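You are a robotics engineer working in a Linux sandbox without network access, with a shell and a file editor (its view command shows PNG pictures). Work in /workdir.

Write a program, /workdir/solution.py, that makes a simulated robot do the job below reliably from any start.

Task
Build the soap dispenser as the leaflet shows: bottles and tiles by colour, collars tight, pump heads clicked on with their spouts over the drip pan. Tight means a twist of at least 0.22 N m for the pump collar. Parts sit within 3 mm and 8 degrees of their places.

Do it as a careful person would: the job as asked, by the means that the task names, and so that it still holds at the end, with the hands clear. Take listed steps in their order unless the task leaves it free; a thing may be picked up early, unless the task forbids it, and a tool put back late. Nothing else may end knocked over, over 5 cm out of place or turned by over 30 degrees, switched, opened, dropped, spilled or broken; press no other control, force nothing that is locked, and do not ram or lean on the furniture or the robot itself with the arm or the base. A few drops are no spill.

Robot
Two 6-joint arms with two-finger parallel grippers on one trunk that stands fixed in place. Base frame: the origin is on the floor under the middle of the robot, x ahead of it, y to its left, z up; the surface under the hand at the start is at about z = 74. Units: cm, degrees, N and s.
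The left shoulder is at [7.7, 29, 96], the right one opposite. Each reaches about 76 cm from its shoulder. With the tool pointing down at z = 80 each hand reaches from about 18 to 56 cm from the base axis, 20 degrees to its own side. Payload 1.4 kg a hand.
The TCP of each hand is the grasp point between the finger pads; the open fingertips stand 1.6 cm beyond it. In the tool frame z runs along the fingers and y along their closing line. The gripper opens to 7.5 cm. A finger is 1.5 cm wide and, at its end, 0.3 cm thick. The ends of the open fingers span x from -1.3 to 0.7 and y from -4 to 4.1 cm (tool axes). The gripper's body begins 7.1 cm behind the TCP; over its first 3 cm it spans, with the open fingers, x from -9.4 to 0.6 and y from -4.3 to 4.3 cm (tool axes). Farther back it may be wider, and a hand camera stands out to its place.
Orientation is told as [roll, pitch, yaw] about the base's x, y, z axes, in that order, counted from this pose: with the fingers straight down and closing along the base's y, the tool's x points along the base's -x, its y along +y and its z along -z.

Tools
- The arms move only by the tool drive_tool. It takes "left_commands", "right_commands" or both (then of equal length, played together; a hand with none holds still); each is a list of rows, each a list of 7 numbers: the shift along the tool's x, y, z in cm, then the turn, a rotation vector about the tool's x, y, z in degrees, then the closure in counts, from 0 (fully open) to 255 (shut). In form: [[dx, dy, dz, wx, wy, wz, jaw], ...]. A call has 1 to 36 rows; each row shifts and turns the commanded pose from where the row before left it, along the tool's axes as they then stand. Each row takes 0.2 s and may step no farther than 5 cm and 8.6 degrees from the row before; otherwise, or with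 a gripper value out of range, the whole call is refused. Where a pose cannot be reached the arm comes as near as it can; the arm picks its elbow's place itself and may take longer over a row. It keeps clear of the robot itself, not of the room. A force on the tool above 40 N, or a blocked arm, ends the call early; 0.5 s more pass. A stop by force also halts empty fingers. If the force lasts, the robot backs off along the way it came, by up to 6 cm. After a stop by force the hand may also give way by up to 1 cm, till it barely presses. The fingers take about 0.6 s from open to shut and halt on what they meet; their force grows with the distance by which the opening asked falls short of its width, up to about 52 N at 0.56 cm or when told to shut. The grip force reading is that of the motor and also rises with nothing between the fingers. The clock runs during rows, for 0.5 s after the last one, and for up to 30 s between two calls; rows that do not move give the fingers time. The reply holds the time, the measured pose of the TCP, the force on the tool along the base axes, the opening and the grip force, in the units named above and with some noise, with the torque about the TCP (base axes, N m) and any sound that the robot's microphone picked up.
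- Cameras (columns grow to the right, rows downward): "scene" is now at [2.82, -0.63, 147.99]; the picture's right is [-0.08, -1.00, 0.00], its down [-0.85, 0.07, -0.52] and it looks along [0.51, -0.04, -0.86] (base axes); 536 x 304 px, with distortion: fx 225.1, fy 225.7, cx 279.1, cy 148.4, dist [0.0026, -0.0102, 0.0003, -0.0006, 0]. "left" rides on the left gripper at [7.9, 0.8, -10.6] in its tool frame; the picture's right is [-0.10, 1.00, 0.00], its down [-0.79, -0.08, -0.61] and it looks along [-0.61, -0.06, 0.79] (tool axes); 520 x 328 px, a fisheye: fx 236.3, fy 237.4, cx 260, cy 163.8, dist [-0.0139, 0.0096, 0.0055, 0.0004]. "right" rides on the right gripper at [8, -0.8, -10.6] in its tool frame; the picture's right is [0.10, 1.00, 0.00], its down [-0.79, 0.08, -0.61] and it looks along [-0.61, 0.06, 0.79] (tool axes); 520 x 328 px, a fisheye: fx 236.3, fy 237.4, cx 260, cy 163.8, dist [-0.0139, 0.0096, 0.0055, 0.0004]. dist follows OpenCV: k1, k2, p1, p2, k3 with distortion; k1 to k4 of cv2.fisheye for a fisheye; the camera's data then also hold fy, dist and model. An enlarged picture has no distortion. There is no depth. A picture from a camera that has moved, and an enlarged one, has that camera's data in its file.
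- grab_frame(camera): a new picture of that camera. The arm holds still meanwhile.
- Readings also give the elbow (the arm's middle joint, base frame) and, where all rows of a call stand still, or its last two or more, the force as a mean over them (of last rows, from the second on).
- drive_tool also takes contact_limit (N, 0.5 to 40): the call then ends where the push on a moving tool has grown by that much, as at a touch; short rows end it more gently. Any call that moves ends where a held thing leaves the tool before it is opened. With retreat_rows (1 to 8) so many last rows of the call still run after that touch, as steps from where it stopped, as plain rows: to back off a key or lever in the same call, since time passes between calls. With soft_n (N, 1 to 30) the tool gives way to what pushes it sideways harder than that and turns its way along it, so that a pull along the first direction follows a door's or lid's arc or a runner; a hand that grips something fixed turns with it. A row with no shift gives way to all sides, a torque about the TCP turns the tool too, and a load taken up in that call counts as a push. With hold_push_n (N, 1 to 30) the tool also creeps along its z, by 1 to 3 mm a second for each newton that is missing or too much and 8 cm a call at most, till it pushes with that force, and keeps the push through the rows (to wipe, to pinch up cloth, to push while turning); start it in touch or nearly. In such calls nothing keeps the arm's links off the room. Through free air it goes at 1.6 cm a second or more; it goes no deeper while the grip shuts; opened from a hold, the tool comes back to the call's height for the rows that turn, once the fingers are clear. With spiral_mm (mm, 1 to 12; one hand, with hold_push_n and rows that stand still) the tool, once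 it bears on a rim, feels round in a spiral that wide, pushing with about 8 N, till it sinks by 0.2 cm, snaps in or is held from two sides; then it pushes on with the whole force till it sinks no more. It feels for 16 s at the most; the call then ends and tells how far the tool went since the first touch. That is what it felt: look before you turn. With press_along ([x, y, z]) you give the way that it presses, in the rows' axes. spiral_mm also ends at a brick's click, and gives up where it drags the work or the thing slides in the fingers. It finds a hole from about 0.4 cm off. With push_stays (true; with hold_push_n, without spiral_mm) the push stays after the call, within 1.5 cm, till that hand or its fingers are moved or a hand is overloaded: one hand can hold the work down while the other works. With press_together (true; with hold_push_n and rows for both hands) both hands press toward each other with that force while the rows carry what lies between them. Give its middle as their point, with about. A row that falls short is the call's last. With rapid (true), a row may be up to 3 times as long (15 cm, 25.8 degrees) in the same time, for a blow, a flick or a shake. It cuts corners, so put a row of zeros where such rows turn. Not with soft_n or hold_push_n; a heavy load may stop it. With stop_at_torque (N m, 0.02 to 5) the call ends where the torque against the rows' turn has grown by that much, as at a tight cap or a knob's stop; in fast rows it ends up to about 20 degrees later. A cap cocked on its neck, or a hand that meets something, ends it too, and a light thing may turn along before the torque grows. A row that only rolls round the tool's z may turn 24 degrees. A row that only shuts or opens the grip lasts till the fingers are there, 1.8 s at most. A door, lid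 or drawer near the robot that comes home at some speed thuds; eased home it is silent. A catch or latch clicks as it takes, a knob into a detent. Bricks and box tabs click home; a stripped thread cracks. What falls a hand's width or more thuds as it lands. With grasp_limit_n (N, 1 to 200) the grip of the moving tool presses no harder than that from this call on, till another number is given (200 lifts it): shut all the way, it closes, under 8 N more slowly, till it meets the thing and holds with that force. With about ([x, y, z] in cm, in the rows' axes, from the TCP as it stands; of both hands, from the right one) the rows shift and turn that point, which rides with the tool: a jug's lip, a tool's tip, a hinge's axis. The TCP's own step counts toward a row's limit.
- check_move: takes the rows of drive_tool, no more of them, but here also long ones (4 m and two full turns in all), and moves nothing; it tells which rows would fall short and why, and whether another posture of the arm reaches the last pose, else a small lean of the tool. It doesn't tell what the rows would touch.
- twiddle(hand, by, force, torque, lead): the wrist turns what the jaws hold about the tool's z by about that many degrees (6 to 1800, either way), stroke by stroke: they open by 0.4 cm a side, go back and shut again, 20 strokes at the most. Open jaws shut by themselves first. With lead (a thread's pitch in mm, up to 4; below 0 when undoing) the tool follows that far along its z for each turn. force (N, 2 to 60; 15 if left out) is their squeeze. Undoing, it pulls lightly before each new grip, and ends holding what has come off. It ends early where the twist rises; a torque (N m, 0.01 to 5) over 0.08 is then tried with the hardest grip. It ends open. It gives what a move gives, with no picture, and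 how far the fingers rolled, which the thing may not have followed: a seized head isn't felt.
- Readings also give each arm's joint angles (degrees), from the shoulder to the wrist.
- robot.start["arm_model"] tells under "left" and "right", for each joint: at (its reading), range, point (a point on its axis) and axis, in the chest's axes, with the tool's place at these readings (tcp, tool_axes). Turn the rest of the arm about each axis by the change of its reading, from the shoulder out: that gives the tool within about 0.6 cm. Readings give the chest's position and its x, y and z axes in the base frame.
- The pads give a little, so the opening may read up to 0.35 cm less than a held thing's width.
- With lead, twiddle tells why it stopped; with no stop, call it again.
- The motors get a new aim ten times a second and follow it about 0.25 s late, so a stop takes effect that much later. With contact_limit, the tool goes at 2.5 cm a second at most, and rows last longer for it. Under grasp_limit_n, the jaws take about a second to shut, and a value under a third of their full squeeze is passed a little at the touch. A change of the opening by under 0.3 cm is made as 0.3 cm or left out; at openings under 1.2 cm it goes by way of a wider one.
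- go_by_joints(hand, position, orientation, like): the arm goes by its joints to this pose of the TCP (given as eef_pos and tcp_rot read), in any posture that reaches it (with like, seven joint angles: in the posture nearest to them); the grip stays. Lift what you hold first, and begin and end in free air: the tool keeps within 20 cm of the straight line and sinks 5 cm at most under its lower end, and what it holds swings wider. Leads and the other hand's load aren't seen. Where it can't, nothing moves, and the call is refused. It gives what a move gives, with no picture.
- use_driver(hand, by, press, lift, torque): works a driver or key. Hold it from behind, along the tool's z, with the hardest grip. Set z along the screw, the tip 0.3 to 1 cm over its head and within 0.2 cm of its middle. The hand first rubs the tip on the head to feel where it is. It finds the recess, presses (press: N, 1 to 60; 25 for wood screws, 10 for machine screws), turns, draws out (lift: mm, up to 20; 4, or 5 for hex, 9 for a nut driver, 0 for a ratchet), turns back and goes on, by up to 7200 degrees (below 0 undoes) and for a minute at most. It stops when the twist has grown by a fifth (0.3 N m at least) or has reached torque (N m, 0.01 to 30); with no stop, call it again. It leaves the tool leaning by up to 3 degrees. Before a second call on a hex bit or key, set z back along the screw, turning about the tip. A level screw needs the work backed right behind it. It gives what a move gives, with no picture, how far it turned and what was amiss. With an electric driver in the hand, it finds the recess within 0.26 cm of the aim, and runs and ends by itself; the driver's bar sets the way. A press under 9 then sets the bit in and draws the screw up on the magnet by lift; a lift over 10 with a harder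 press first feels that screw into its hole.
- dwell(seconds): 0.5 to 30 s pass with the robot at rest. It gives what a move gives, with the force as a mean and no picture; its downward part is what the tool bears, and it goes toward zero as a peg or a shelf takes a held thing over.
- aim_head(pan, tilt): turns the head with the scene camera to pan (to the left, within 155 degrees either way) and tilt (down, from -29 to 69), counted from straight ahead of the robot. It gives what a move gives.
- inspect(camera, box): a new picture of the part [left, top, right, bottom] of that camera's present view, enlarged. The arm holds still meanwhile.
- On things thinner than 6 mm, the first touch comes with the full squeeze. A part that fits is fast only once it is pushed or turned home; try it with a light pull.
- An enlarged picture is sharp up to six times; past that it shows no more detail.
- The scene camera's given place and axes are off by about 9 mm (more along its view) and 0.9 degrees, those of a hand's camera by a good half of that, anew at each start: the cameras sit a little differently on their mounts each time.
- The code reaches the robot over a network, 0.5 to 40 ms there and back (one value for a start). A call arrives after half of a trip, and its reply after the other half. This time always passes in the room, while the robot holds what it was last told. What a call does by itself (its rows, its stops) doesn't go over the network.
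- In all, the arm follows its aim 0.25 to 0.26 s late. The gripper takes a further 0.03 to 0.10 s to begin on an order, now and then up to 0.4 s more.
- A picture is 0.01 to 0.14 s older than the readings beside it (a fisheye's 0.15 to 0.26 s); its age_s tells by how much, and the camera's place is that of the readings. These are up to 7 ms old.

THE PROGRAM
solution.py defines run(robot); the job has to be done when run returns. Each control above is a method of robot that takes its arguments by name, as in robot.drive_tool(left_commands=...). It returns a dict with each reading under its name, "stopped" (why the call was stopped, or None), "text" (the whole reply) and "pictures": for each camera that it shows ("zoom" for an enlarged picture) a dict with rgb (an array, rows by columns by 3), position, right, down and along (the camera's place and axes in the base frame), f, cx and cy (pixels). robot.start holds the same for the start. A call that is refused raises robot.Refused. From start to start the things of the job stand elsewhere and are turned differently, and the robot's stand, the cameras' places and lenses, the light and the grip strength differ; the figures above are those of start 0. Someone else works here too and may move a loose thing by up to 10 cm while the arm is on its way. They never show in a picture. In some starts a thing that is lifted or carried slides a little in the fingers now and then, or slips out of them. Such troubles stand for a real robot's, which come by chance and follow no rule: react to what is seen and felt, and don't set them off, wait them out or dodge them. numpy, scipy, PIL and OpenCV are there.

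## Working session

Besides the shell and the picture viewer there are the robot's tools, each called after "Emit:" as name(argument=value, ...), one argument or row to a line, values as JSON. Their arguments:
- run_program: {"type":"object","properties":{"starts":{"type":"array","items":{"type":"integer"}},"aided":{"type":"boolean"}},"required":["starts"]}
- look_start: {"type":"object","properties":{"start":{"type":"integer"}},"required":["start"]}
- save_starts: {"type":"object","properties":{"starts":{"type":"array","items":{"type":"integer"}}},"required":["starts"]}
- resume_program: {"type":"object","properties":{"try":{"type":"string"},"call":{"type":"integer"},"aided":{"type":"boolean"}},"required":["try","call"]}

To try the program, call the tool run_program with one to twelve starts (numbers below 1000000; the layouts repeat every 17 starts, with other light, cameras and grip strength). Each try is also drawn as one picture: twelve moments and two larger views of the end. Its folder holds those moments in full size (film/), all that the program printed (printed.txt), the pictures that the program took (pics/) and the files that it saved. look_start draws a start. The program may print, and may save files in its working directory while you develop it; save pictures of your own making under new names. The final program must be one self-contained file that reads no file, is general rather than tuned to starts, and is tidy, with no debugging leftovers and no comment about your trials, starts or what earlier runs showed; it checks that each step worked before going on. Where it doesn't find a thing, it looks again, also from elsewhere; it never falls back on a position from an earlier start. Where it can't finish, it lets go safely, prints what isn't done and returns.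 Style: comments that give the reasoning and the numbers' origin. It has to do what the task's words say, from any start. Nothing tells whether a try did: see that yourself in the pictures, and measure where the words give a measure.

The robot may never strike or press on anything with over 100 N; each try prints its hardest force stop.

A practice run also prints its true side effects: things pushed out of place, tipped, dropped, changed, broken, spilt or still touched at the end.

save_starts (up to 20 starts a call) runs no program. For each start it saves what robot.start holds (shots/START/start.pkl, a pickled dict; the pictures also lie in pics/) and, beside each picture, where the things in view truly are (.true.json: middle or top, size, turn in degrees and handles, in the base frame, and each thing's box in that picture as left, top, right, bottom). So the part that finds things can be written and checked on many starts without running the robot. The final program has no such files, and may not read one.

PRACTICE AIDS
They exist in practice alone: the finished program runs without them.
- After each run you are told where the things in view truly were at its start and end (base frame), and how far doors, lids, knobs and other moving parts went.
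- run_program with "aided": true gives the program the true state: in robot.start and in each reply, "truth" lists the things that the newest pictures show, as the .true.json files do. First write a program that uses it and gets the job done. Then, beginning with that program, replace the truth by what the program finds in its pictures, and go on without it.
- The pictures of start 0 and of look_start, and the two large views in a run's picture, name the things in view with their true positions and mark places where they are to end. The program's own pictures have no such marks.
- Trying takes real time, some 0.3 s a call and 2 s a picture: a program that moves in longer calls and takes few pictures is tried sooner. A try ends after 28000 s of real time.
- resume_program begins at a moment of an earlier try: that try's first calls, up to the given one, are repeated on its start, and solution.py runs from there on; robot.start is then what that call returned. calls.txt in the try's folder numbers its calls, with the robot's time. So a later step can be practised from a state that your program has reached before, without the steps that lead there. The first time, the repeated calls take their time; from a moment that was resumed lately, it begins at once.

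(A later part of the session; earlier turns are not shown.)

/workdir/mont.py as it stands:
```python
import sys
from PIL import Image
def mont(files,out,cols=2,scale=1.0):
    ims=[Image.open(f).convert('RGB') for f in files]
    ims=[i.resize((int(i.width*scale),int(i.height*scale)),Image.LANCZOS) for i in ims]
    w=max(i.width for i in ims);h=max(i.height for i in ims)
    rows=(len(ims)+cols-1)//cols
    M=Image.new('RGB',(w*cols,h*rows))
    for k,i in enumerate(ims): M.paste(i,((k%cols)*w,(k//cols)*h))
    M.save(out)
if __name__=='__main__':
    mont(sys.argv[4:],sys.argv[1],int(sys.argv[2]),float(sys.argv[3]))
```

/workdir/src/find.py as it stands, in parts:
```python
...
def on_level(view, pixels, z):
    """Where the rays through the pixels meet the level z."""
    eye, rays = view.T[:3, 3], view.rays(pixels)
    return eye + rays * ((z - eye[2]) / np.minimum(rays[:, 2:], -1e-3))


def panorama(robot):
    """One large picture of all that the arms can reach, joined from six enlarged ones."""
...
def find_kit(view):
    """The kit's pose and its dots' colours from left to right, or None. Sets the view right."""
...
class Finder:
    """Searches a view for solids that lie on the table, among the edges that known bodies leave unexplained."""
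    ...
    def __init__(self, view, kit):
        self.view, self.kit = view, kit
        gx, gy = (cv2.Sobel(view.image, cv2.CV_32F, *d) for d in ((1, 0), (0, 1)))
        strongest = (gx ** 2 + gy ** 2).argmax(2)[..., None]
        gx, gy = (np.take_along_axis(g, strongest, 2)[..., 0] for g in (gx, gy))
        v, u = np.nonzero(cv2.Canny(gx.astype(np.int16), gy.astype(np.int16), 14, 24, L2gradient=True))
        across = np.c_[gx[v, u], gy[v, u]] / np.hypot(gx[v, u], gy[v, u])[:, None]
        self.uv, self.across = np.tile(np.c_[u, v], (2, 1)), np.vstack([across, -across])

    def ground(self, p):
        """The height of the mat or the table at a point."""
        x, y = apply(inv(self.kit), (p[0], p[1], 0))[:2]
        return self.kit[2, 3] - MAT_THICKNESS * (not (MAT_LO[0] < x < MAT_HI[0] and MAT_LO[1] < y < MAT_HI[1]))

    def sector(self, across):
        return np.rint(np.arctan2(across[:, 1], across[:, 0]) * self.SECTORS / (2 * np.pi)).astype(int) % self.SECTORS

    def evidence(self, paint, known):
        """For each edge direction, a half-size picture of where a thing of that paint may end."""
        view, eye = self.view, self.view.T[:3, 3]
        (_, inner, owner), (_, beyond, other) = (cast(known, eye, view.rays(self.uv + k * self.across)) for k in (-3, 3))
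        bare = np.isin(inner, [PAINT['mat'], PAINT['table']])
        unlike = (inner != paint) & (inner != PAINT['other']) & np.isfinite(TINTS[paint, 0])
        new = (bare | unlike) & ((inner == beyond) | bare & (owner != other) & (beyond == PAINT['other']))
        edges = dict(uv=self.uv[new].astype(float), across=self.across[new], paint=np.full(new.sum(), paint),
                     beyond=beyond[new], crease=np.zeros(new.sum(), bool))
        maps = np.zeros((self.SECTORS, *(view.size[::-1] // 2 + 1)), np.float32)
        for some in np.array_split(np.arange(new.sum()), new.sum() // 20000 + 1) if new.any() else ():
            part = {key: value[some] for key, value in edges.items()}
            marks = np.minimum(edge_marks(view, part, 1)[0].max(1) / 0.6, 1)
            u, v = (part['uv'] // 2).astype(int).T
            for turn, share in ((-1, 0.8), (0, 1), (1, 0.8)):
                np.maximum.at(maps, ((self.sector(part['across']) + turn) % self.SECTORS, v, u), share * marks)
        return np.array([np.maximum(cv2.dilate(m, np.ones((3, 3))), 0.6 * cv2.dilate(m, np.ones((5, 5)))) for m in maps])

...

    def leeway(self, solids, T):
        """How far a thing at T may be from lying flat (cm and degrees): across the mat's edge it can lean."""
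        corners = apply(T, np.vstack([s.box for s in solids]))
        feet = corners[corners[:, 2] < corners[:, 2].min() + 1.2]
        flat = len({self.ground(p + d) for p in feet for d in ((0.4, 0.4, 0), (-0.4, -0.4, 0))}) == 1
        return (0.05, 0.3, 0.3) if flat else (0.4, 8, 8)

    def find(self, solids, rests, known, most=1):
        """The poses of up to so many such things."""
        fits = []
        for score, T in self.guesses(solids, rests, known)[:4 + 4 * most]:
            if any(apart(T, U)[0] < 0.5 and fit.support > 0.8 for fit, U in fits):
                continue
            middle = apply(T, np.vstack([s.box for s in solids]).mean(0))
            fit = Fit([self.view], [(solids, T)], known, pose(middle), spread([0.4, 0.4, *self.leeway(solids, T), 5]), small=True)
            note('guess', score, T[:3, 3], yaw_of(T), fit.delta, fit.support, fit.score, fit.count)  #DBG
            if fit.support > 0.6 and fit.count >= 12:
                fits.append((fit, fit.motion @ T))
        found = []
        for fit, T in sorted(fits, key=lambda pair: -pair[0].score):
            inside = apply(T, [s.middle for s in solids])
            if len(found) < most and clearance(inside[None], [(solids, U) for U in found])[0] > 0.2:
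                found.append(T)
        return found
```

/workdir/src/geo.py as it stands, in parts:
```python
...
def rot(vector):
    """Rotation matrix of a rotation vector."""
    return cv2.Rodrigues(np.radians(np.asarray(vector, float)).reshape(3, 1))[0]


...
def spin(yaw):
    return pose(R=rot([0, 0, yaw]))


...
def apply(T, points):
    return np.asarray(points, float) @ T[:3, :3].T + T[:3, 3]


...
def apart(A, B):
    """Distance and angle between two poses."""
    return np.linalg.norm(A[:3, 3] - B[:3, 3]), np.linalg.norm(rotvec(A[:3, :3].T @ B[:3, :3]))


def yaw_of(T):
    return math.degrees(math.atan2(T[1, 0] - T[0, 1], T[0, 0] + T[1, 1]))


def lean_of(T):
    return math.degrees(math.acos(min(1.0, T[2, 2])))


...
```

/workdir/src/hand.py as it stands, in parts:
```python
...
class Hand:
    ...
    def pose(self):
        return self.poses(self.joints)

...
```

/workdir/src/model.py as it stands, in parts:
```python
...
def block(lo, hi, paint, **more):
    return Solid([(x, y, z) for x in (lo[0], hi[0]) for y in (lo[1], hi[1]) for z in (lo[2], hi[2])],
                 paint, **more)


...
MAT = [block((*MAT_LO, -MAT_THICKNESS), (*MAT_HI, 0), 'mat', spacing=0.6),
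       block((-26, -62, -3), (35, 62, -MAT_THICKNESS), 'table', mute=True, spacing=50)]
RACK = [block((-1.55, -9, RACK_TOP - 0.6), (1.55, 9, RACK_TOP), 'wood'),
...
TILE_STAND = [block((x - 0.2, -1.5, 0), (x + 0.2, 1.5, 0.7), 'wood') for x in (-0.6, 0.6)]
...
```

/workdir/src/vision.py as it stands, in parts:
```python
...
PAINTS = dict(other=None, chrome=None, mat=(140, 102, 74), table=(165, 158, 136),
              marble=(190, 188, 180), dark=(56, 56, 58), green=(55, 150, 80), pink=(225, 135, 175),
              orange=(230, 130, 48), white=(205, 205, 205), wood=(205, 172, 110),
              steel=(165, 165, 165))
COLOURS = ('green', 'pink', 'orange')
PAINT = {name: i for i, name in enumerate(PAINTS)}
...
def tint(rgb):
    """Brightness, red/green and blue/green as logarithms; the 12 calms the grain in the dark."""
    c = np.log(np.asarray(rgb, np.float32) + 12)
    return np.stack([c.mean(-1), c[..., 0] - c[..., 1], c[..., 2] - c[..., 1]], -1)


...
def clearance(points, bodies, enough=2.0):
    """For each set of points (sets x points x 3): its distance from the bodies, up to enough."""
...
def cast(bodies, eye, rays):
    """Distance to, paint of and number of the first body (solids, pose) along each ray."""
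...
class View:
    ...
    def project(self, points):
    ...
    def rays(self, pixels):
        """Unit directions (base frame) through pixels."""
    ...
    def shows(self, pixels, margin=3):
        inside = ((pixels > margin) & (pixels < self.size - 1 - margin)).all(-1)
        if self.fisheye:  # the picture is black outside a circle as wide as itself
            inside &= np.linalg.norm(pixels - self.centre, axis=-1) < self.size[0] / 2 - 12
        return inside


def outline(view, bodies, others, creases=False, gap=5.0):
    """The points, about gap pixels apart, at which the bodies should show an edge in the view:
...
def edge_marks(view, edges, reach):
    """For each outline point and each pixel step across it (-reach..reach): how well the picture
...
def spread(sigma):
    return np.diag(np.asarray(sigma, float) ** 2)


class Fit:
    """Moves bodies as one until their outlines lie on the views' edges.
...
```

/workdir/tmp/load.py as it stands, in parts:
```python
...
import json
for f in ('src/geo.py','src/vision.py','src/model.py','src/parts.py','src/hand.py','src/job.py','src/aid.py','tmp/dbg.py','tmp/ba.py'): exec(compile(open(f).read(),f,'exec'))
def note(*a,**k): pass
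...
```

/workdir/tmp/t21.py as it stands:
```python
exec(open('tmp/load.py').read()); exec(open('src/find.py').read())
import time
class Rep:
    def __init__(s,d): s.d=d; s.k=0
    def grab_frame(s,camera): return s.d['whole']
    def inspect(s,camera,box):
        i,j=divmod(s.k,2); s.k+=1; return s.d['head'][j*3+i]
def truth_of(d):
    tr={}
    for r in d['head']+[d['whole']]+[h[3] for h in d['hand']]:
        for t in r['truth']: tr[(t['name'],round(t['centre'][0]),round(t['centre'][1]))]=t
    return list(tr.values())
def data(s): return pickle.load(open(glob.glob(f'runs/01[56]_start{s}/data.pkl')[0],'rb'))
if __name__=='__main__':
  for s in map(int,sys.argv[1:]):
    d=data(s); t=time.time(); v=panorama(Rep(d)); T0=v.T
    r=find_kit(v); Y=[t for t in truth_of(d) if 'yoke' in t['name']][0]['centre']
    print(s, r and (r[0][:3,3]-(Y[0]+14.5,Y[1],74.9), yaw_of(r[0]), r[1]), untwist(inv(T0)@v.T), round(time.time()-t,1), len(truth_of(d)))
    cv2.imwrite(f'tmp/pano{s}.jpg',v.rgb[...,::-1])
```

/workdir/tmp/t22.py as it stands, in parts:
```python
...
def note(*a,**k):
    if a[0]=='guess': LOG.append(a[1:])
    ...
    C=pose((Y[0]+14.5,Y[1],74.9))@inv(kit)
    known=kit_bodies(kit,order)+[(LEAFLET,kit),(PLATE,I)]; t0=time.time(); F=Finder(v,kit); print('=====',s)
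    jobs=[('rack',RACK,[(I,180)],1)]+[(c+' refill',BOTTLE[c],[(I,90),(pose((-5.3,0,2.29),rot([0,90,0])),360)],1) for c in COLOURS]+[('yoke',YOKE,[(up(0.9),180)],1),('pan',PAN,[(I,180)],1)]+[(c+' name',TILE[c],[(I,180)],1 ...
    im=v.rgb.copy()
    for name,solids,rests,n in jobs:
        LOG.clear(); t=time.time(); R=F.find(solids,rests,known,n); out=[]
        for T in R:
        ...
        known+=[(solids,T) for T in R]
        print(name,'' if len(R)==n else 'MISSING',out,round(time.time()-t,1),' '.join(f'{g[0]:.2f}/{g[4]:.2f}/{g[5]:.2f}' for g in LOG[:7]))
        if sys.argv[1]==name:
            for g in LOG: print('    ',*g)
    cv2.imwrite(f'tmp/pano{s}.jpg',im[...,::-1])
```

View /workdir/tmp/pano13.jpg

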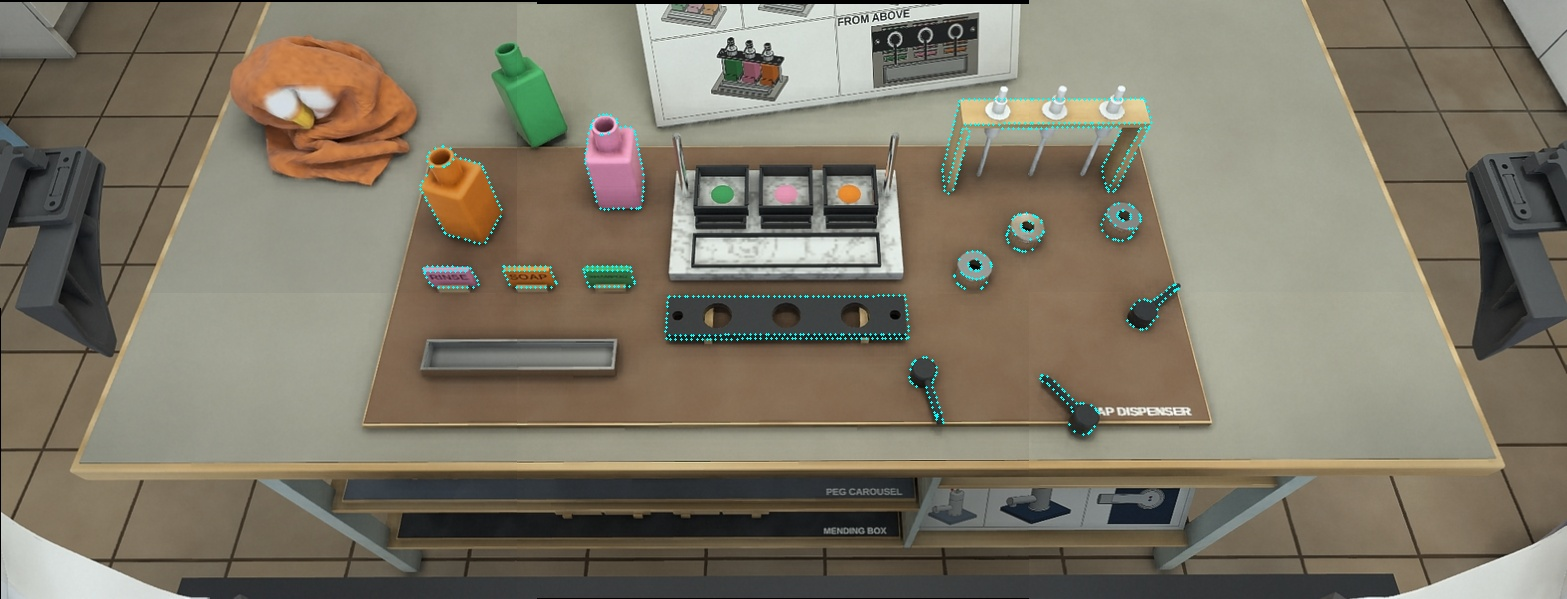

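```bash
cd /workdir && python3 - <<'E'
s=open('src/find.py').read()
a=s.index("    def evidence(")
s=s[:a]+'''    def leeway(self, solids, T):
        """How far a thing at T may be from lying flat (cm and degrees): across the mat's edge it can lean."""
        corners = apply(T, np.vstack([s.box for s in solids]))
        feet = corners[corners[:, 2] < corners[:, 2].min() + 1.2]
        flat = len({self.ground(p + d) for p in feet for d in ((0.4, 0.4, 0), (-0.4, -0.4, 0))}) == 1
        return (0.05, 0.3, 0.3) if flat else (0.4, 8, 8)

    def evidence(self, paint, known):
        """For each edge direction, a half-size picture of where a thing of that paint may end."""
        view = self.view
        inner, beyond = (cast(known, view.T[:3, 3], view.rays(self.uv + k * self.across))[1] for k in (-3, 3))
        # In front of a known body, only a vivid thing of another colour can be told from it.
        new = np.isin(inner, [PAINT['mat'], PAINT['table'], PAINT['other']]) & ((inner == beyond) | (inner * beyond == 0))
        new |= (inner != paint) & (list(PAINTS)[paint] in COLOURS)
        maps = np.zeros((self.SECTORS, *(view.size[::-1] // 2 + 1)), np.float32)
        for some in np.array_split(np.nonzero(new)[0], new.sum() // 20000 + 1) if new.any() else ():
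            edges = dict(uv=self.uv[some].astype(float), across=self.across[some], beyond=beyond[some],
                         paint=np.full(len(some), paint), crease=np.zeros(len(some), bool))
            marks = np.minimum(edge_marks(view, edges, 1)[0].max(1) / 0.6, 1)
            u, v = (self.uv[some] // 2).T
            for turn, share in ((-1, 0.8), (0, 1), (1, 0.8)):
                np.maximum.at(maps, ((self.sector(edges['across']) + turn) % self.SECTORS, v, u), share * marks)
        return np.array([np.maximum(cv2.dilate(m, np.ones((3, 3))), 0.7 * cv2.dilate(m, np.ones((5, 5)))) for m in maps])

    def guesses(self, solids, rest, period, known):
        """Scores and poses in which the solids' outline would lie on unexplained edges."""
        view, maps = self.view, self.evidence(solids[0].paint, known)
        limit, busy = np.array(maps.shape[:0:-1]) - 1, (maps > 0.5).sum(0)
        corners = apply(rest, np.vstack([s.box for s in solids]))
        radius, height = np.linalg.norm(corners[:, :2], axis=1).max(), corners[:, 2].max()
        cube = np.array(list(itertools.product((-1, 1), (-1, 1), (0, 1))))
        for x, y in itertools.product(np.arange(-25, 24, self.CELL), np.arange(-52, 53, self.CELL)):
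            p = apply(self.kit, (x, y, 0))
            p[2] = self.ground(p)
            middle = p + (0, 0, height / 2)
            anchor = view.project(middle)
            span = (view.project(middle + cube * (0.55 * self.CELL, 0.55 * self.CELL, 0)) - anchor) // 2
            low, high = span.min(0).astype(int), span.max(0).astype(int)
            box = view.project(p + cube * (radius, radius, height)) // 2
            (left, top), (right, bottom) = np.clip([box.min(0) + low, box.max(0) + high], 0, limit).astype(int)
            if not view.shows(anchor, -20) or busy[top:bottom, left:right].sum() < 8 * np.ptp(box, axis=0).sum():
                continue
            shifts, best = np.mgrid[low[0]:high[0] + 2:2, low[1]:high[1] + 2:2].reshape(2, -1).T, (0.3, None, None)
            for yaw in np.arange(0, max(period, 1), min(15, 40 / radius)):  # the far end steps 7 mm
                T = pose(p) @ spin(yaw) @ rest
                edges = outline(view, [(solids, T)], [], gap=max(4, 1.2 * radius))
                if len(edges['uv']) >= 10:
                    u, v = np.clip((edges['uv'] // 2).astype(int) + shifts[:, None], 0, limit).T
                    scores = maps[self.sector(edges['across'])[:, None], v, u].mean(0)
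                    best = max(best, (scores.max(), T, anchor + 2 * shifts[scores.argmax()]), key=lambda b: b[0])
            score, T, pixel = best
            if T is not None:
                there = on_level(view, pixel, self.ground(on_level(view, pixel, middle[2])[0]) + height / 2)[0]
                yield score, pose(there - middle) @ T

    def find(self, solids, rests, known, most=1):
        """Up to so many such things: the pose of each, and what it rests in.

        rests lists how it may lie: its pose over the ground, the turn after which it looks the
        same again, and the solids of a stand that it is then in."""
        middles = np.array([s.middle for s in solids])
        guesses = [(score, T, stand) for rest, period, stand in rests
                   for score, T in self.guesses(solids + stand, rest, period, known)
                   if clearance(apply(T, middles)[None], known)[0] > -0.1]
        fits = []
        for score, T, stand in sorted(guesses, key=lambda guess: -guess[0])[:3 + 4 * most]:
            if any(apart(T, U)[0] < 0.5 and rank > 0.75 for rank, U, _ in fits):
                continue
            loose = self.leeway(solids, T)
            for spreads in ([0.6, 0.6, *loose, 12], [0.2, 0.2, *loose, 4]):
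                fit = Fit([self.view], [(solids + stand, T)], known, pose(apply(T, middles[0])), spread(spreads), small=True)
                T = fit.motion @ T
            note('guess', score, T[:3, 3], yaw_of(T), fit.delta, fit.support, fit.score, fit.count)  #DBG
            if fit.support > 0.55 and fit.support * score > 0.42 and fit.count >= 12:
                fits.append((fit.score + 0.3 * score, T, stand))
        found = []
        for _, T, stand in sorted(fits, key=lambda fit: -fit[0]):
            if len(found) < most and clearance(apply(T, middles)[None], [(solids, U) for U, _ in found])[0] > 0.2:
                found.append((T, stand))
        return found
'''
open('src/find.py','w').write(s)
s=open('tmp/t22.py').read()
s=s.replace("R=F.find(solids,rests,known,n);","R=[T for T,_ in F.find(solids,[(*r,TILE_STAND if 'name' in name else []) for r in rests],known,n)];").replace("LOG[:7]","LOG[:5]")
open('tmp/t22.py','w').write(s)
E
(python3 tmp/t22.py x 6 1 13 > tmp/o.txt &  python3 tmp/t22.py x 8 11 10 > tmp/o1.txt; wait); cat tmp/o.txt tmp/o1.txt | cut -c1-150
```

```text
===== 6
rack  [([-0.1, 0.0], 0)] 6.7 0.83/0.80/0.61 0.63/0.57/0.35 0.61/0.18/0.11 0.56/0.67/0.50 0.53/0.57/0.35
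green refill  [([-0.2, -0.4], 3)] 3.3 0.98/1.00/0.83 0.88/1.00/0.83 0.73/0.56/0.34 0.61/0.36/0.30 0.57/0.36/0.26
pink refill  [([-0.1, -0.2], 1)] 4.8 0.94/0.92/0.71 0.93/0.56/0.47 0.92/0.59/0.47 0.90/0.70/0.48 0.84/0.71/0.48
orange refill  [([0.0, -0.4], 0)] 5.7 0.88/0.88/0.55 0.73/0.86/0.55 0.69/0.45/0.30 0.66/0.35/0.22 0.66/0.86/0.54
yoke  [([0.0, 0.2], 0)] 5.3 0.79/0.62/0.56 0.73/0.00/0.00 0.64/0.57/0.27 0.64/0.41/0.20 0.62/0.43/0.21
pan  [([-8.0, -8.8], 1)] 4.2 0.91/0.00/0.00 0.90/0.00/0.00 0.89/0.85/0.56 0.88/0.00/0.00 0.87/0.47/0.49
green name  [([0.0, -0.1], 0)] 0.8 0.59/0.84/0.67 0.54/0.84/0.67
pink name MISSING [] 1.3 0.53/0.64/0.52 0.50/0.64/0.52 0.46/0.19/0.07 0.45/0.06/0.08 0.43/0.18/0.06
orange name MISSING [] 1.5 0.52/0.56/0.46 0.51/0.56/0.45 0.48/0.52/0.23 0.47/0.16/0.11 0.46/0.25/0.14
head  [([1.5, -12.5], 1), ([-0.0, 0.3], 0), ([-0.1, 0.3], 1)] 5.6 0.98/0.97/0.78 0.98/1.00/0.80 0.93/0.00/0.00 0.88/0.90/0.69 0.80/0.00/0.00
collar  [([-0.1, 0.2], 0), ([-0.1, 0.1], 0), ([-0.2, 0.2], 0)] 1.2 1.00/0.81/0.42 0.99/0.92/0.52 0.97/0.69/0.42 0.90/0.58/0.40 0.90/0.00/0.00
===== 1
rack  [([-0.1, -0.0], 0)] 6.8 0.87/0.77/0.65 0.67/0.27/0.27 0.64/0.10/0.03 0.61/0.71/0.48 0.56/0.22/0.05
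green refill  [([0.0, -0.1], 0)] 3.1 0.96/1.00/0.80 0.76/0.57/0.44 0.65/0.46/0.25 0.63/0.46/0.34 0.57/1.00/0.80
pink refill  [([-0.0, -0.1], 0)] 4.7 1.00/0.98/0.92 0.94/0.76/0.51 0.74/0.40/0.25 0.59/1.00/0.93 0.56/0.58/0.42
orange refill  [([-0.1, -0.3], 90)] 6.1 0.93/1.00/0.90 0.58/0.25/0.22 0.54/0.23/0.14 0.52/0.31/0.26 0.50/0.28/0.19
yoke  [([-0.0, 0.1], 0)] 5.7 0.76/0.74/0.27 0.76/0.64/0.50 0.75/0.65/0.51 0.74/0.60/0.25 0.73/0.73/0.34
pan MISSING [] 4.5 0.87/0.00/0.00 0.87/0.00/0.00 0.86/0.00/0.00 0.84/0.41/0.33 0.84/0.00/0.00
green name  [([0.0, 0.0], 0)] 0.9 0.66/0.92/0.75 0.49/0.92/0.75
pink name  [([0.1, -0.1], 0)] 1.3 0.70/0.95/0.74 0.56/0.30/0.12 0.40/0.07/0.06 0.40/0.27/0.15 0.39/0.26/0.12
orange name  [([0.0, -0.1], 0)] 1.5 0.61/0.20/0.16 0.60/0.97/0.83 0.52/0.15/0.11 0.46/0.25/0.16 0.45/0.20/0.17
head  [([0.0, 0.1], 0), ([-0.1, 0.0], 0), ([-6.6, -1.4], 0)] 5.6 0.97/0.90/0.76 0.96/1.00/0.79 0.95/0.95/0.74 0.82/0.93/0.49 0.80/0.75/0.36
collar  [([0.5, -0.6], 3), ([-0.1, 0.0], 0), ([-0.1, 0.0], 0)] 1.3 0.94/0.83/0.47 0.93/0.96/0.58 0.93/0.83/0.47 0.92/0.85/0.49 0.91/0.81/0.41
===== 13
rack  [([-0.1, 0.1], 0)] 6.2 0.87/0.85/0.65 0.55/0.35/0.26 0.54/0.34/0.26 0.52/0.24/0.21 0.51/0.42/0.23
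green refill  [([2.6, 0.3], 90)] 3.2 0.90/0.66/0.47 0.86/0.45/0.26 0.79/0.45/0.26 0.67/0.50/0.36 0.47/0.29/0.15
pink refill  [([-0.1, -0.2], 0)] 4.1 0.98/0.98/0.79 0.89/0.88/0.59 0.83/0.74/0.48 0.64/0.98/0.79 0.63/0.62/0.42
orange refill  [([-0.0, -0.4], 0)] 4.4 0.98/1.00/0.75 0.66/0.27/0.17 0.66/0.40/0.25 0.52/0.28/0.19 0.51/0.23/0.16
yoke  [([0.0, 0.2], 0)] 5.1 0.86/0.00/0.00 0.83/0.00/0.00 0.79/0.74/0.59 0.76/0.00/0.00 0.60/0.28/0.17
pan MISSING [] 3.9 1.00/0.00/0.00 0.98/0.00/0.00 0.92/0.00/0.00 0.92/0.00/0.00 0.87/0.00/0.00
green name  [([0.1, -0.1], 0)] 1.0 0.64/0.94/0.78 0.56/0.00/0.00 0.53/0.94/0.77 0.45/0.37/0.17 0.40/0.15/0.18
pink name  [([0.1, -0.4], 0)] 1.1 0.67/0.97/0.72 0.42/0.11/0.04 0.42/0.34/0.14 0.36/0.24/0.14 0.35/0.23/0.13
orange name  [([0.1, -0.2], 0)] 1.2 0.68/0.94/0.74 0.51/0.35/0.17 0.50/0.29/0.16 0.43/0.28/0.18 0.40/0.28/0.26
head  [([10.5, -10.3], 1), ([0.1, 0.3], 0), ([0.0, 0.3], 1)] 5.3 0.97/0.89/0.76 0.93/0.97/0.75 0.92/0.89/0.60 0.84/1.00/0.78 0.77/0.93/0.78
collar  [([-0.0, 0.1], 0), ([-0.0, 0.2], 0), ([-0.1, 0.1], 0)] 1.0 0.98/0.94/0.46 0.97/0.77/0.48 0.97/0.78/0.48 0.78/0.75/0.32 0.78/0.57/0.27
===== 8
rack  [([0.0, 0.0], 0)] 6.4 0.88/0.83/0.69 0.57/0.34/0.24 0.53/0.34/0.26 0.48/0.37/0.35 0.47/0.33/0.29
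green refill  [([-0.0, 0.1], 0)] 3.1 0.98/1.00/0.92 0.56/0.33/0.20 0.55/0.34/0.21 0.47/0.64/0.51 0.38/0.20/0.14
pink refill  [([-0.0, 0.1], 0)] 4.5 0.99/0.96/0.86 0.75/0.49/0.31 0.53/0.31/0.20 0.48/0.28/0.12 0.48/0.24/0.10
orange refill  [([0.1, 0.2], 13)] 7.6 0.91/0.98/0.90 0.91/0.65/0.41 0.80/0.61/0.47 0.74/0.42/0.26 0.62/0.41/0.26
yoke  [([-0.1, -0.0], 0)] 5.3 0.80/0.78/0.67 0.73/0.72/0.32 0.73/0.68/0.25 0.69/0.50/0.14 0.69/0.76/0.31
pan  [([0.3, 0.2], 14)] 4.2 0.98/0.98/0.93 0.87/0.00/0.00 0.87/0.00/0.00 0.86/0.89/0.74 0.86/0.43/0.37
green name  [([-0.1, 0.1], 0)] 0.8 0.58/0.92/0.78 0.44/0.92/0.78
pink name  [([-0.1, 0.1], 0)] 1.2 0.59/0.86/0.74 0.55/0.28/0.14 0.52/0.28/0.22 0.45/0.12/0.07 0.43/0.00/0.00
orange name  [([-0.1, 0.1], 0)] 1.9 0.64/0.89/0.76 0.55/0.32/0.21 0.52/0.27/0.28 0.49/0.26/0.17 0.48/0.00/0.00
head  [([-0.0, -0.1], 0), ([-0.0, -0.1], 0), ([-9.3, -4.1], 4)] 5.7 0.92/0.86/0.66 0.87/0.84/0.59 0.79/0.78/0.48 0.76/0.54/0.32 0.76/0.84/0.59
collar  [([0.5, -0.7], 3), ([-0.0, 0.0], 0), ([-0.0, 0.0], 0)] 1.2 0.99/0.76/0.47 0.99/0.91/0.50 0.97/1.00/0.59 0.94/0.81/0.48 0.77/0.62/0.18
===== 11
rack  [([-26.4, 49.9], 1)] 6.6 0.96/0.95/0.80 0.77/0.72/0.59 0.66/0.50/0.16 0.58/0.50/0.30
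green refill  [([-0.0, 0.0], 0)] 2.9 0.97/0.98/0.86 0.72/0.57/0.33 0.68/0.36/0.23 0.43/0.17/0.15 0.42/1.00/0.86
pink refill  [([-0.0, 0.0], 0)] 4.4 0.99/1.00/0.95 0.74/0.49/0.41 0.69/0.40/0.26 0.64/1.00/0.93 0.53/1.00/0.94
orange refill  [([0.3, 0.3], 1)] 6.3 0.96/0.88/0.74 0.64/0.34/0.23 0.59/0.32/0.26 0.58/0.35/0.20 0.55/0.38/0.20
yoke  [([-0.0, 0.0], 0)] 5.2 0.96/0.67/0.52 0.88/0.00/0.00 0.87/0.00/0.00 0.87/0.00/0.00 0.86/0.00/0.00
pan  [([39.4, -2.9], 0)] 4.1 0.92/0.68/0.58 0.91/0.00/0.00 0.91/0.00/0.00 0.90/0.00/0.00 0.88/0.00/0.00
green name  [([0.0, 0.0], 0)] 0.8 0.63/0.97/0.69 0.40/0.94/0.68
pink name  [([0.0, 0.0], 0)] 1.2 0.63/0.84/0.75 0.53/0.07/0.01 0.43/0.12/0.07 0.41/0.15/0.08 0.41/0.05/0.06
orange name  [([0.0, 0.0], 0)] 1.5 0.61/0.86/0.75 0.55/0.00/0.01 0.52/0.36/0.20 0.47/0.86/0.75 0.47/0.35/0.15
head MISSING [([0.0, -0.0], 0)] 5.2 0.97/0.91/0.78 0.96/0.90/0.83 0.95/0.00/0.00 0.93/0.90/0.77 0.91/0.00/0.00
collar  [([-0.0, 0.0], 0), ([-0.0, -0.1], 3), ([-0.0, 0.0], 0)] 1.1 0.96/0.77/0.45 0.96/0.71/0.49 0.96/1.00/0.39 0.94/0.77/0.45 0.87/0.77/0.41
===== 10
rack  [([0.0, 0.0], 0)] 6.8 0.81/0.77/0.59 0.62/0.00/0.00 0.58/0.47/0.37 0.58/0.80/0.32 0.49/0.00/0.04
green refill  [([-0.0, 0.0], 0)] 3.4 0.98/0.96/0.86 0.70/0.44/0.30 0.55/0.36/0.26 0.43/0.24/0.17 0.39/0.25/0.18
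pink refill  [([-0.0, 0.0], 0)] 4.2 0.96/0.93/0.78 0.60/0.29/0.14 0.59/0.27/0.14 0.43/0.28/0.19 0.41/0.27/0.19
orange refill  [([-0.0, 0.0], 0)] 4.0 0.96/0.92/0.76 0.54/0.29/0.18 0.54/0.33/0.20 0.53/0.27/0.22 0.51/0.31/0.19
yoke  [([-0.0, 0.0], 0)] 5.2 0.98/0.00/0.00 0.93/0.00/0.00 0.91/0.00/0.00 0.91/0.66/0.46 0.90/0.00/0.00
pan MISSING [] 4.1 0.94/0.00/0.00 0.92/0.00/0.00 0.92/0.00/0.00 0.91/0.00/0.00 0.91/0.00/0.00
green name  [([-0.0, 0.0], 0)] 0.8 0.56/0.83/0.73 0.38/0.83/0.73
pink name  [([-0.0, 0.1], 0)] 1.1 0.56/0.92/0.63 0.46/0.11/0.09 0.39/0.07/0.05 0.37/0.24/0.13 0.37/0.32/0.12
orange name  [([-0.0, 0.1], 0)] 1.2 0.61/0.79/0.56 0.60/0.79/0.56 0.53/0.38/0.22 0.51/0.27/0.14 0.48/0.33/0.20
head  [([7.1, -8.9], 1), ([0.0, 0.0], 0), ([0.1, -0.0], 0)] 4.9 0.94/1.00/0.79 0.93/1.00/0.68 0.87/0.88/0.72 0.79/0.74/0.60 0.78/0.00/0.00
collar  [([-0.0, 0.0], 0), ([-0.0, 0.0], 0), ([-0.0, 0.1], 0)] 1.0 0.99/0.86/0.50 0.99/0.83/0.53 0.76/0.67/0.31 0.75/0.57/0.25 0.75/0.00/0.00
```

```bash
cd /workdir && python3 - <<'E'
s=open('src/find.py').read()
s=s.replace('''        self.uv, self.across = np.tile(np.c_[u, v], (2, 1)), np.vstack([across, -across])
''','''        self.uv, self.across = np.tile(np.c_[u, v], (2, 1)), np.vstack([across, -across])
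        # At half size: where the picture has another colour than the bare mat or table.
        tints = tint(cv2.copyMakeBorder(view.image, 0, 2, 0, 2, cv2.BORDER_REPLICATE)[:view.size[1] + 1:2, :view.size[0] + 1:2])
        pixels = 2.0 * np.indices(tints.shape[:2])[::-1].reshape(2, -1).T
        paint = cast([(MAT, kit)], view.T[:3, 3], view.rays(pixels))[1].reshape(tints.shape[:2])
        self.covered = np.ones(paint.shape, np.float32)
        for bare in (paint == PAINT['mat'], paint == PAINT['table']):
            if bare.any():
                unlike = np.linalg.norm((tints[bare] - np.median(tints[bare], 0)) / [0.3, 0.05, 0.05], axis=1)
                self.covered[bare] = np.clip(unlike - 1, 0, 1)
''')
s=s.replace('''        new = np.isin(inner, [PAINT['mat'], PAINT['table'], PAINT['other']]) & ((inner == beyond) | (inner * beyond == 0))
''','''        new = np.isin(inner, [PAINT['mat'], PAINT['table']]) & (inner == beyond)
''')
s=s.replace("def guesses(self, solids, rest, period, known):","def guesses(self, maps, solids, rest, period, stand):")
s=s.replace('''        view, maps = self.view, self.evidence(solids[0].paint, known)
        limit, busy = np.array(maps.shape[:0:-1]) - 1, (maps > 0.5).sum(0)
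''','''        view, limit, busy = self.view, np.array(maps.shape[:0:-1]) - 1, (maps > 0.5).sum(0)
        core = np.vstack([s.middle + share * (s.box - s.middle) for s in solids for share in (0.25, 0.6)])
''')
s=s.replace('''                edges = outline(view, [(solids, T)], [], gap=max(4, 1.2 * radius))
''','''                edges = outline(view, [(solids, T)], [(stand, T)], gap=max(4, 1.2 * radius))
''')
s=s.replace('''                    best = max(best, (scores''','''                    u, v = np.clip((view.project(apply(T, core)) // 2).astype(int) + shifts[:, None], 0, limit).T
                    scores *= np.minimum(self.covered[v, u].mean(0) / 0.6, 1)
                    best = max(best, (scores''')
s=s.replace('''        middles = np.array([s.middle for s in solids])
''','''        middles, maps = np.array([s.middle for s in solids]), self.evidence(solids[0].paint, known)
''')
s=s.replace("self.guesses(solids + stand, rest, period, known)","self.guesses(maps, solids, rest, period, stand)")
s=s.replace('''            loose = self.leeway(solids, T)
''','''            loose = self.leeway(solids, T)
            if 5 < lean_of(T) < 30 and loose[1] < 1:
                continue
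''')
open('src/find.py','w').write(s)
s=open('src/model.py').read()
s=s.replace("block((-26, -62, -3)","block((-28, -62, -3)")
open('src/model.py','w').write(s)
s=open('tmp/t22.py').read()
s=s.replace("rot([0,90,0])),360)]","rot([0,90,0])),360),(pose(R=rot([15,0,0])),360),(pose(R=rot([11,11,0])),360)]")
s=s.replace("print(name,","bad=len(R)!=n or any(np.abs(e).max()>0.45 for e,_ in out[:] if name!='head') or sys.argv[1]=='all'\n        if bad: print(name,").replace("print('=====',s)","")
s=s.replace("    cv2.imwrite(","    print('=====',s,round(time.time()-t0))\n    cv2.imwrite(")
open('tmp/t22.py','w').write(s)
E
(python3 tmp/t22.py all 6 > tmp/o.txt; python3 tmp/t22.py x 1 13 0 2 3 4 >> tmp/o.txt &  python3 tmp/t22.py x 8 11 10 5 7 12 14 > tmp/o1.txt; wait); cat tmp/o.txt tmp/o1.txt | cut -c1-150
```

```text
rack  [([-0.1, 0.0], 0)] 7.3 0.75/0.79/0.58 0.48/0.27/0.19 0.44/0.29/0.30 0.39/0.15/0.10 0.38/0.17/0.14
green refill  [([-0.2, -0.4], 3)] 6.0 0.98/1.00/0.83 0.88/1.00/0.83 0.83/0.98/0.80 0.77/0.96/0.80 0.76/0.96/0.72
pink refill  [([-0.1, -0.2], 1)] 11.5 0.94/0.92/0.71 0.93/0.56/0.47 0.92/0.59/0.47 0.90/0.70/0.48 0.84/0.71/0.48
orange refill  [([0.0, -0.4], 0)] 14.4 0.88/0.88/0.55 0.73/0.86/0.55
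yoke  [([0.0, 0.2], 0)] 5.3 0.79/0.62/0.56 0.50/0.34/0.36 0.46/0.34/0.35 0.42/0.39/0.34 0.41/0.39/0.43
pan MISSING [] 4.0 0.87/0.47/0.49 0.85/0.48/0.50 0.52/0.32/0.36 0.52/0.42/0.38 0.51/0.33/0.25
green name  [([0.0, -0.1], 0)] 0.8 1.00/0.84/0.67 0.74/0.84/0.66
pink name  [([0.1, -0.4], 0)] 1.2 0.92/0.64/0.52 0.66/0.29/0.16 0.60/0.21/0.12 0.57/0.20/0.16 0.53/0.21/0.12
orange name  [([0.1, -0.2], 0)] 1.4 0.90/0.56/0.46 0.88/0.56/0.45 0.64/0.40/0.24 0.63/0.32/0.25 0.59/0.45/0.22
head  [([1.5, -12.5], 1), ([-0.0, 0.3], 0), ([-0.1, 0.3], 1)] 5.0 0.98/0.97/0.78 0.98/1.00/0.80 0.88/0.90/0.72 0.61/0.60/0.39 0.58/0.29/0.15
collar  [([-0.1, 0.2], 0), ([-0.1, 0.1], 0), ([-0.2, 0.2], 0)] 1.0 1.00/0.81/0.42 0.99/0.92/0.52 0.97/0.69/0.42 0.75/0.68/0.22 0.73/0.69/0.41
===== 6 58
pan  [([39.8, -6.8], 0)] 4.6 0.82/0.49/0.45 0.78/0.49/0.48 0.69/0.93/0.87 0.58/0.88/0.87 0.50/0.31/0.37
collar  [([0.5, -0.6], 3), ([-0.1, 0.0], 0), ([-0.1, 0.0], 0)] 1.0 0.94/0.83/0.47 0.93/0.96/0.58 0.93/0.83/0.47 0.92/0.85/0.49 0.91/0.81/0.41
===== 1 60
pan MISSING [] 3.9 0.77/0.50/0.49 0.76/0.47/0.52 0.44/0.00/0.05 0.39/0.25/0.15 0.39/0.30/0.35
===== 13 50
pan MISSING [] 4.5 0.75/0.52/0.56 0.59/0.40/0.49 0.48/0.52/0.52 0.48/0.30/0.33 0.48/0.29/0.33
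===== 0 63
===== 2 52
orange refill  [([-0.5, -0.6], 4)] 15.9 0.86/0.87/0.69 0.79/0.47/0.32 0.77/0.98/0.79 0.73/0.58/0.46
pan MISSING [] 4.2 0.81/0.49/0.52 0.73/0.49/0.52 0.49/0.30/0.37 0.44/0.13/0.10 0.38/0.30/0.25
collar  [([0.6, -0.6], 4), ([-0.1, 0.2], 0), ([-0.1, 0.2], 0)] 1.0 0.98/0.79/0.46 0.96/0.81/0.47 0.93/0.84/0.48 0.92/1.00/0.58 0.79/0.42/0.19
===== 3 58
green refill  [([0.7, -0.1], 1)] 6.6 0.99/0.91/0.77 0.79/0.88/0.85 0.74/0.95/0.78 0.70/1.00/0.74 0.70/0.38/0.25
orange refill  [([-0.0, -0.5], 2)] 7.1 0.97/0.84/0.74 0.87/0.88/0.53
pan MISSING [] 4.2 0.85/0.48/0.53 0.81/0.47/0.48 0.51/0.32/0.36 0.42/0.57/0.45 0.40/0.00/0.00
===== 4 50
collar  [([0.5, -0.7], 3), ([-0.0, 0.0], 0), ([-0.0, 0.0], 0)] 1.0 0.99/0.76/0.47 0.99/0.91/0.50 0.97/1.00/0.59 0.94/0.81/0.48 0.77/0.62/0.18
===== 8 65
rack  [([-26.4, 49.9], 1)] 7.6 0.87/0.95/0.80 0.70/0.72/0.59 0.50/0.50/0.30 0.50/0.28/0.22
pan  [([39.4, -2.9], 0)] 4.4 0.88/0.80/0.72 0.58/0.06/0.06 0.47/0.69/0.62 0.40/0.49/0.49
head MISSING [([0.0, -0.0], 0), ([0.3, -1.2], 1)] 4.7 0.91/0.90/0.77 0.90/0.91/0.78 0.89/0.92/0.77 0.75/0.43/0.23 0.63/0.37/0.26
===== 11 59
===== 10 51
pan MISSING [] 4.3 0.93/0.49/0.49 0.91/0.49/0.49 0.52/0.34/0.33 0.49/0.23/0.22 0.48/0.31/0.31
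head MISSING [([-0.0, -0.1], 0), ([-3.4, -6.5], 0)] 5.0 0.96/0.95/0.70 0.94/0.97/0.74 0.69/0.41/0.24 0.67/0.38/0.24 0.61/0.26/0.16
===== 5 64
orange refill  [([-0.1, -0.5], 4)] 15.2 0.94/0.85/0.63 0.78/0.73/0.57 0.73/0.79/0.62 0.73/0.57/0.48 0.62/0.74/0.55
pan  [([0.9, 0.2], 0)] 4.2 0.80/0.49/0.54 0.75/0.59/0.42 0.62/0.59/0.42 0.60/0.59/0.42 0.48/0.00/0.00
pink name  [([-0.4, -0.5], 0)] 1.2 0.90/0.80/0.56 0.55/0.26/0.09 0.51/0.31/0.29 0.51/0.00/0.00 0.48/0.24/0.13
collar  [([-0.1, 0.1], 0), ([-0.1, 0.1], 0), ([0.6, -0.7], 3)] 1.1 0.99/0.97/0.55 0.99/0.87/0.51 0.96/0.92/0.51 0.96/1.00/0.52 0.81/0.43/0.19
===== 7 57
head MISSING [([0.0, -0.0], 0), ([0.0, -0.1], 0)] 4.0 0.91/0.87/0.71 0.89/0.90/0.65 0.66/0.87/0.71 0.63/0.90/0.64 0.60/0.41/0.20
===== 12 52
green refill  [([-0.2, -0.5], 90)] 6.1 0.99/0.92/0.77 0.88/0.76/0.46 0.86/0.53/0.43
orange refill  [([0.0, -0.5], 1)] 20.3 0.97/0.91/0.76 0.75/0.91/0.68 0.59/0.23/0.18 0.58/0.34/0.23
yoke MISSING [] 5.6 0.75/0.56/0.53 0.74/0.56/0.53 0.47/0.33/0.33 0.47/0.43/0.39 0.46/0.32/0.31
pan  [([42.7, -0.0], 0)] 5.0 0.91/0.48/0.34 0.90/0.49/0.34 0.85/0.48/0.46 0.76/0.88/0.76 0.65/0.29/0.22
===== 14 65
```

```bash
cd /workdir
python3 mont.py tmp/a.png 1 1 tmp/pano11.jpg tmp/pano5.jpg
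```

```text
(no output)
```

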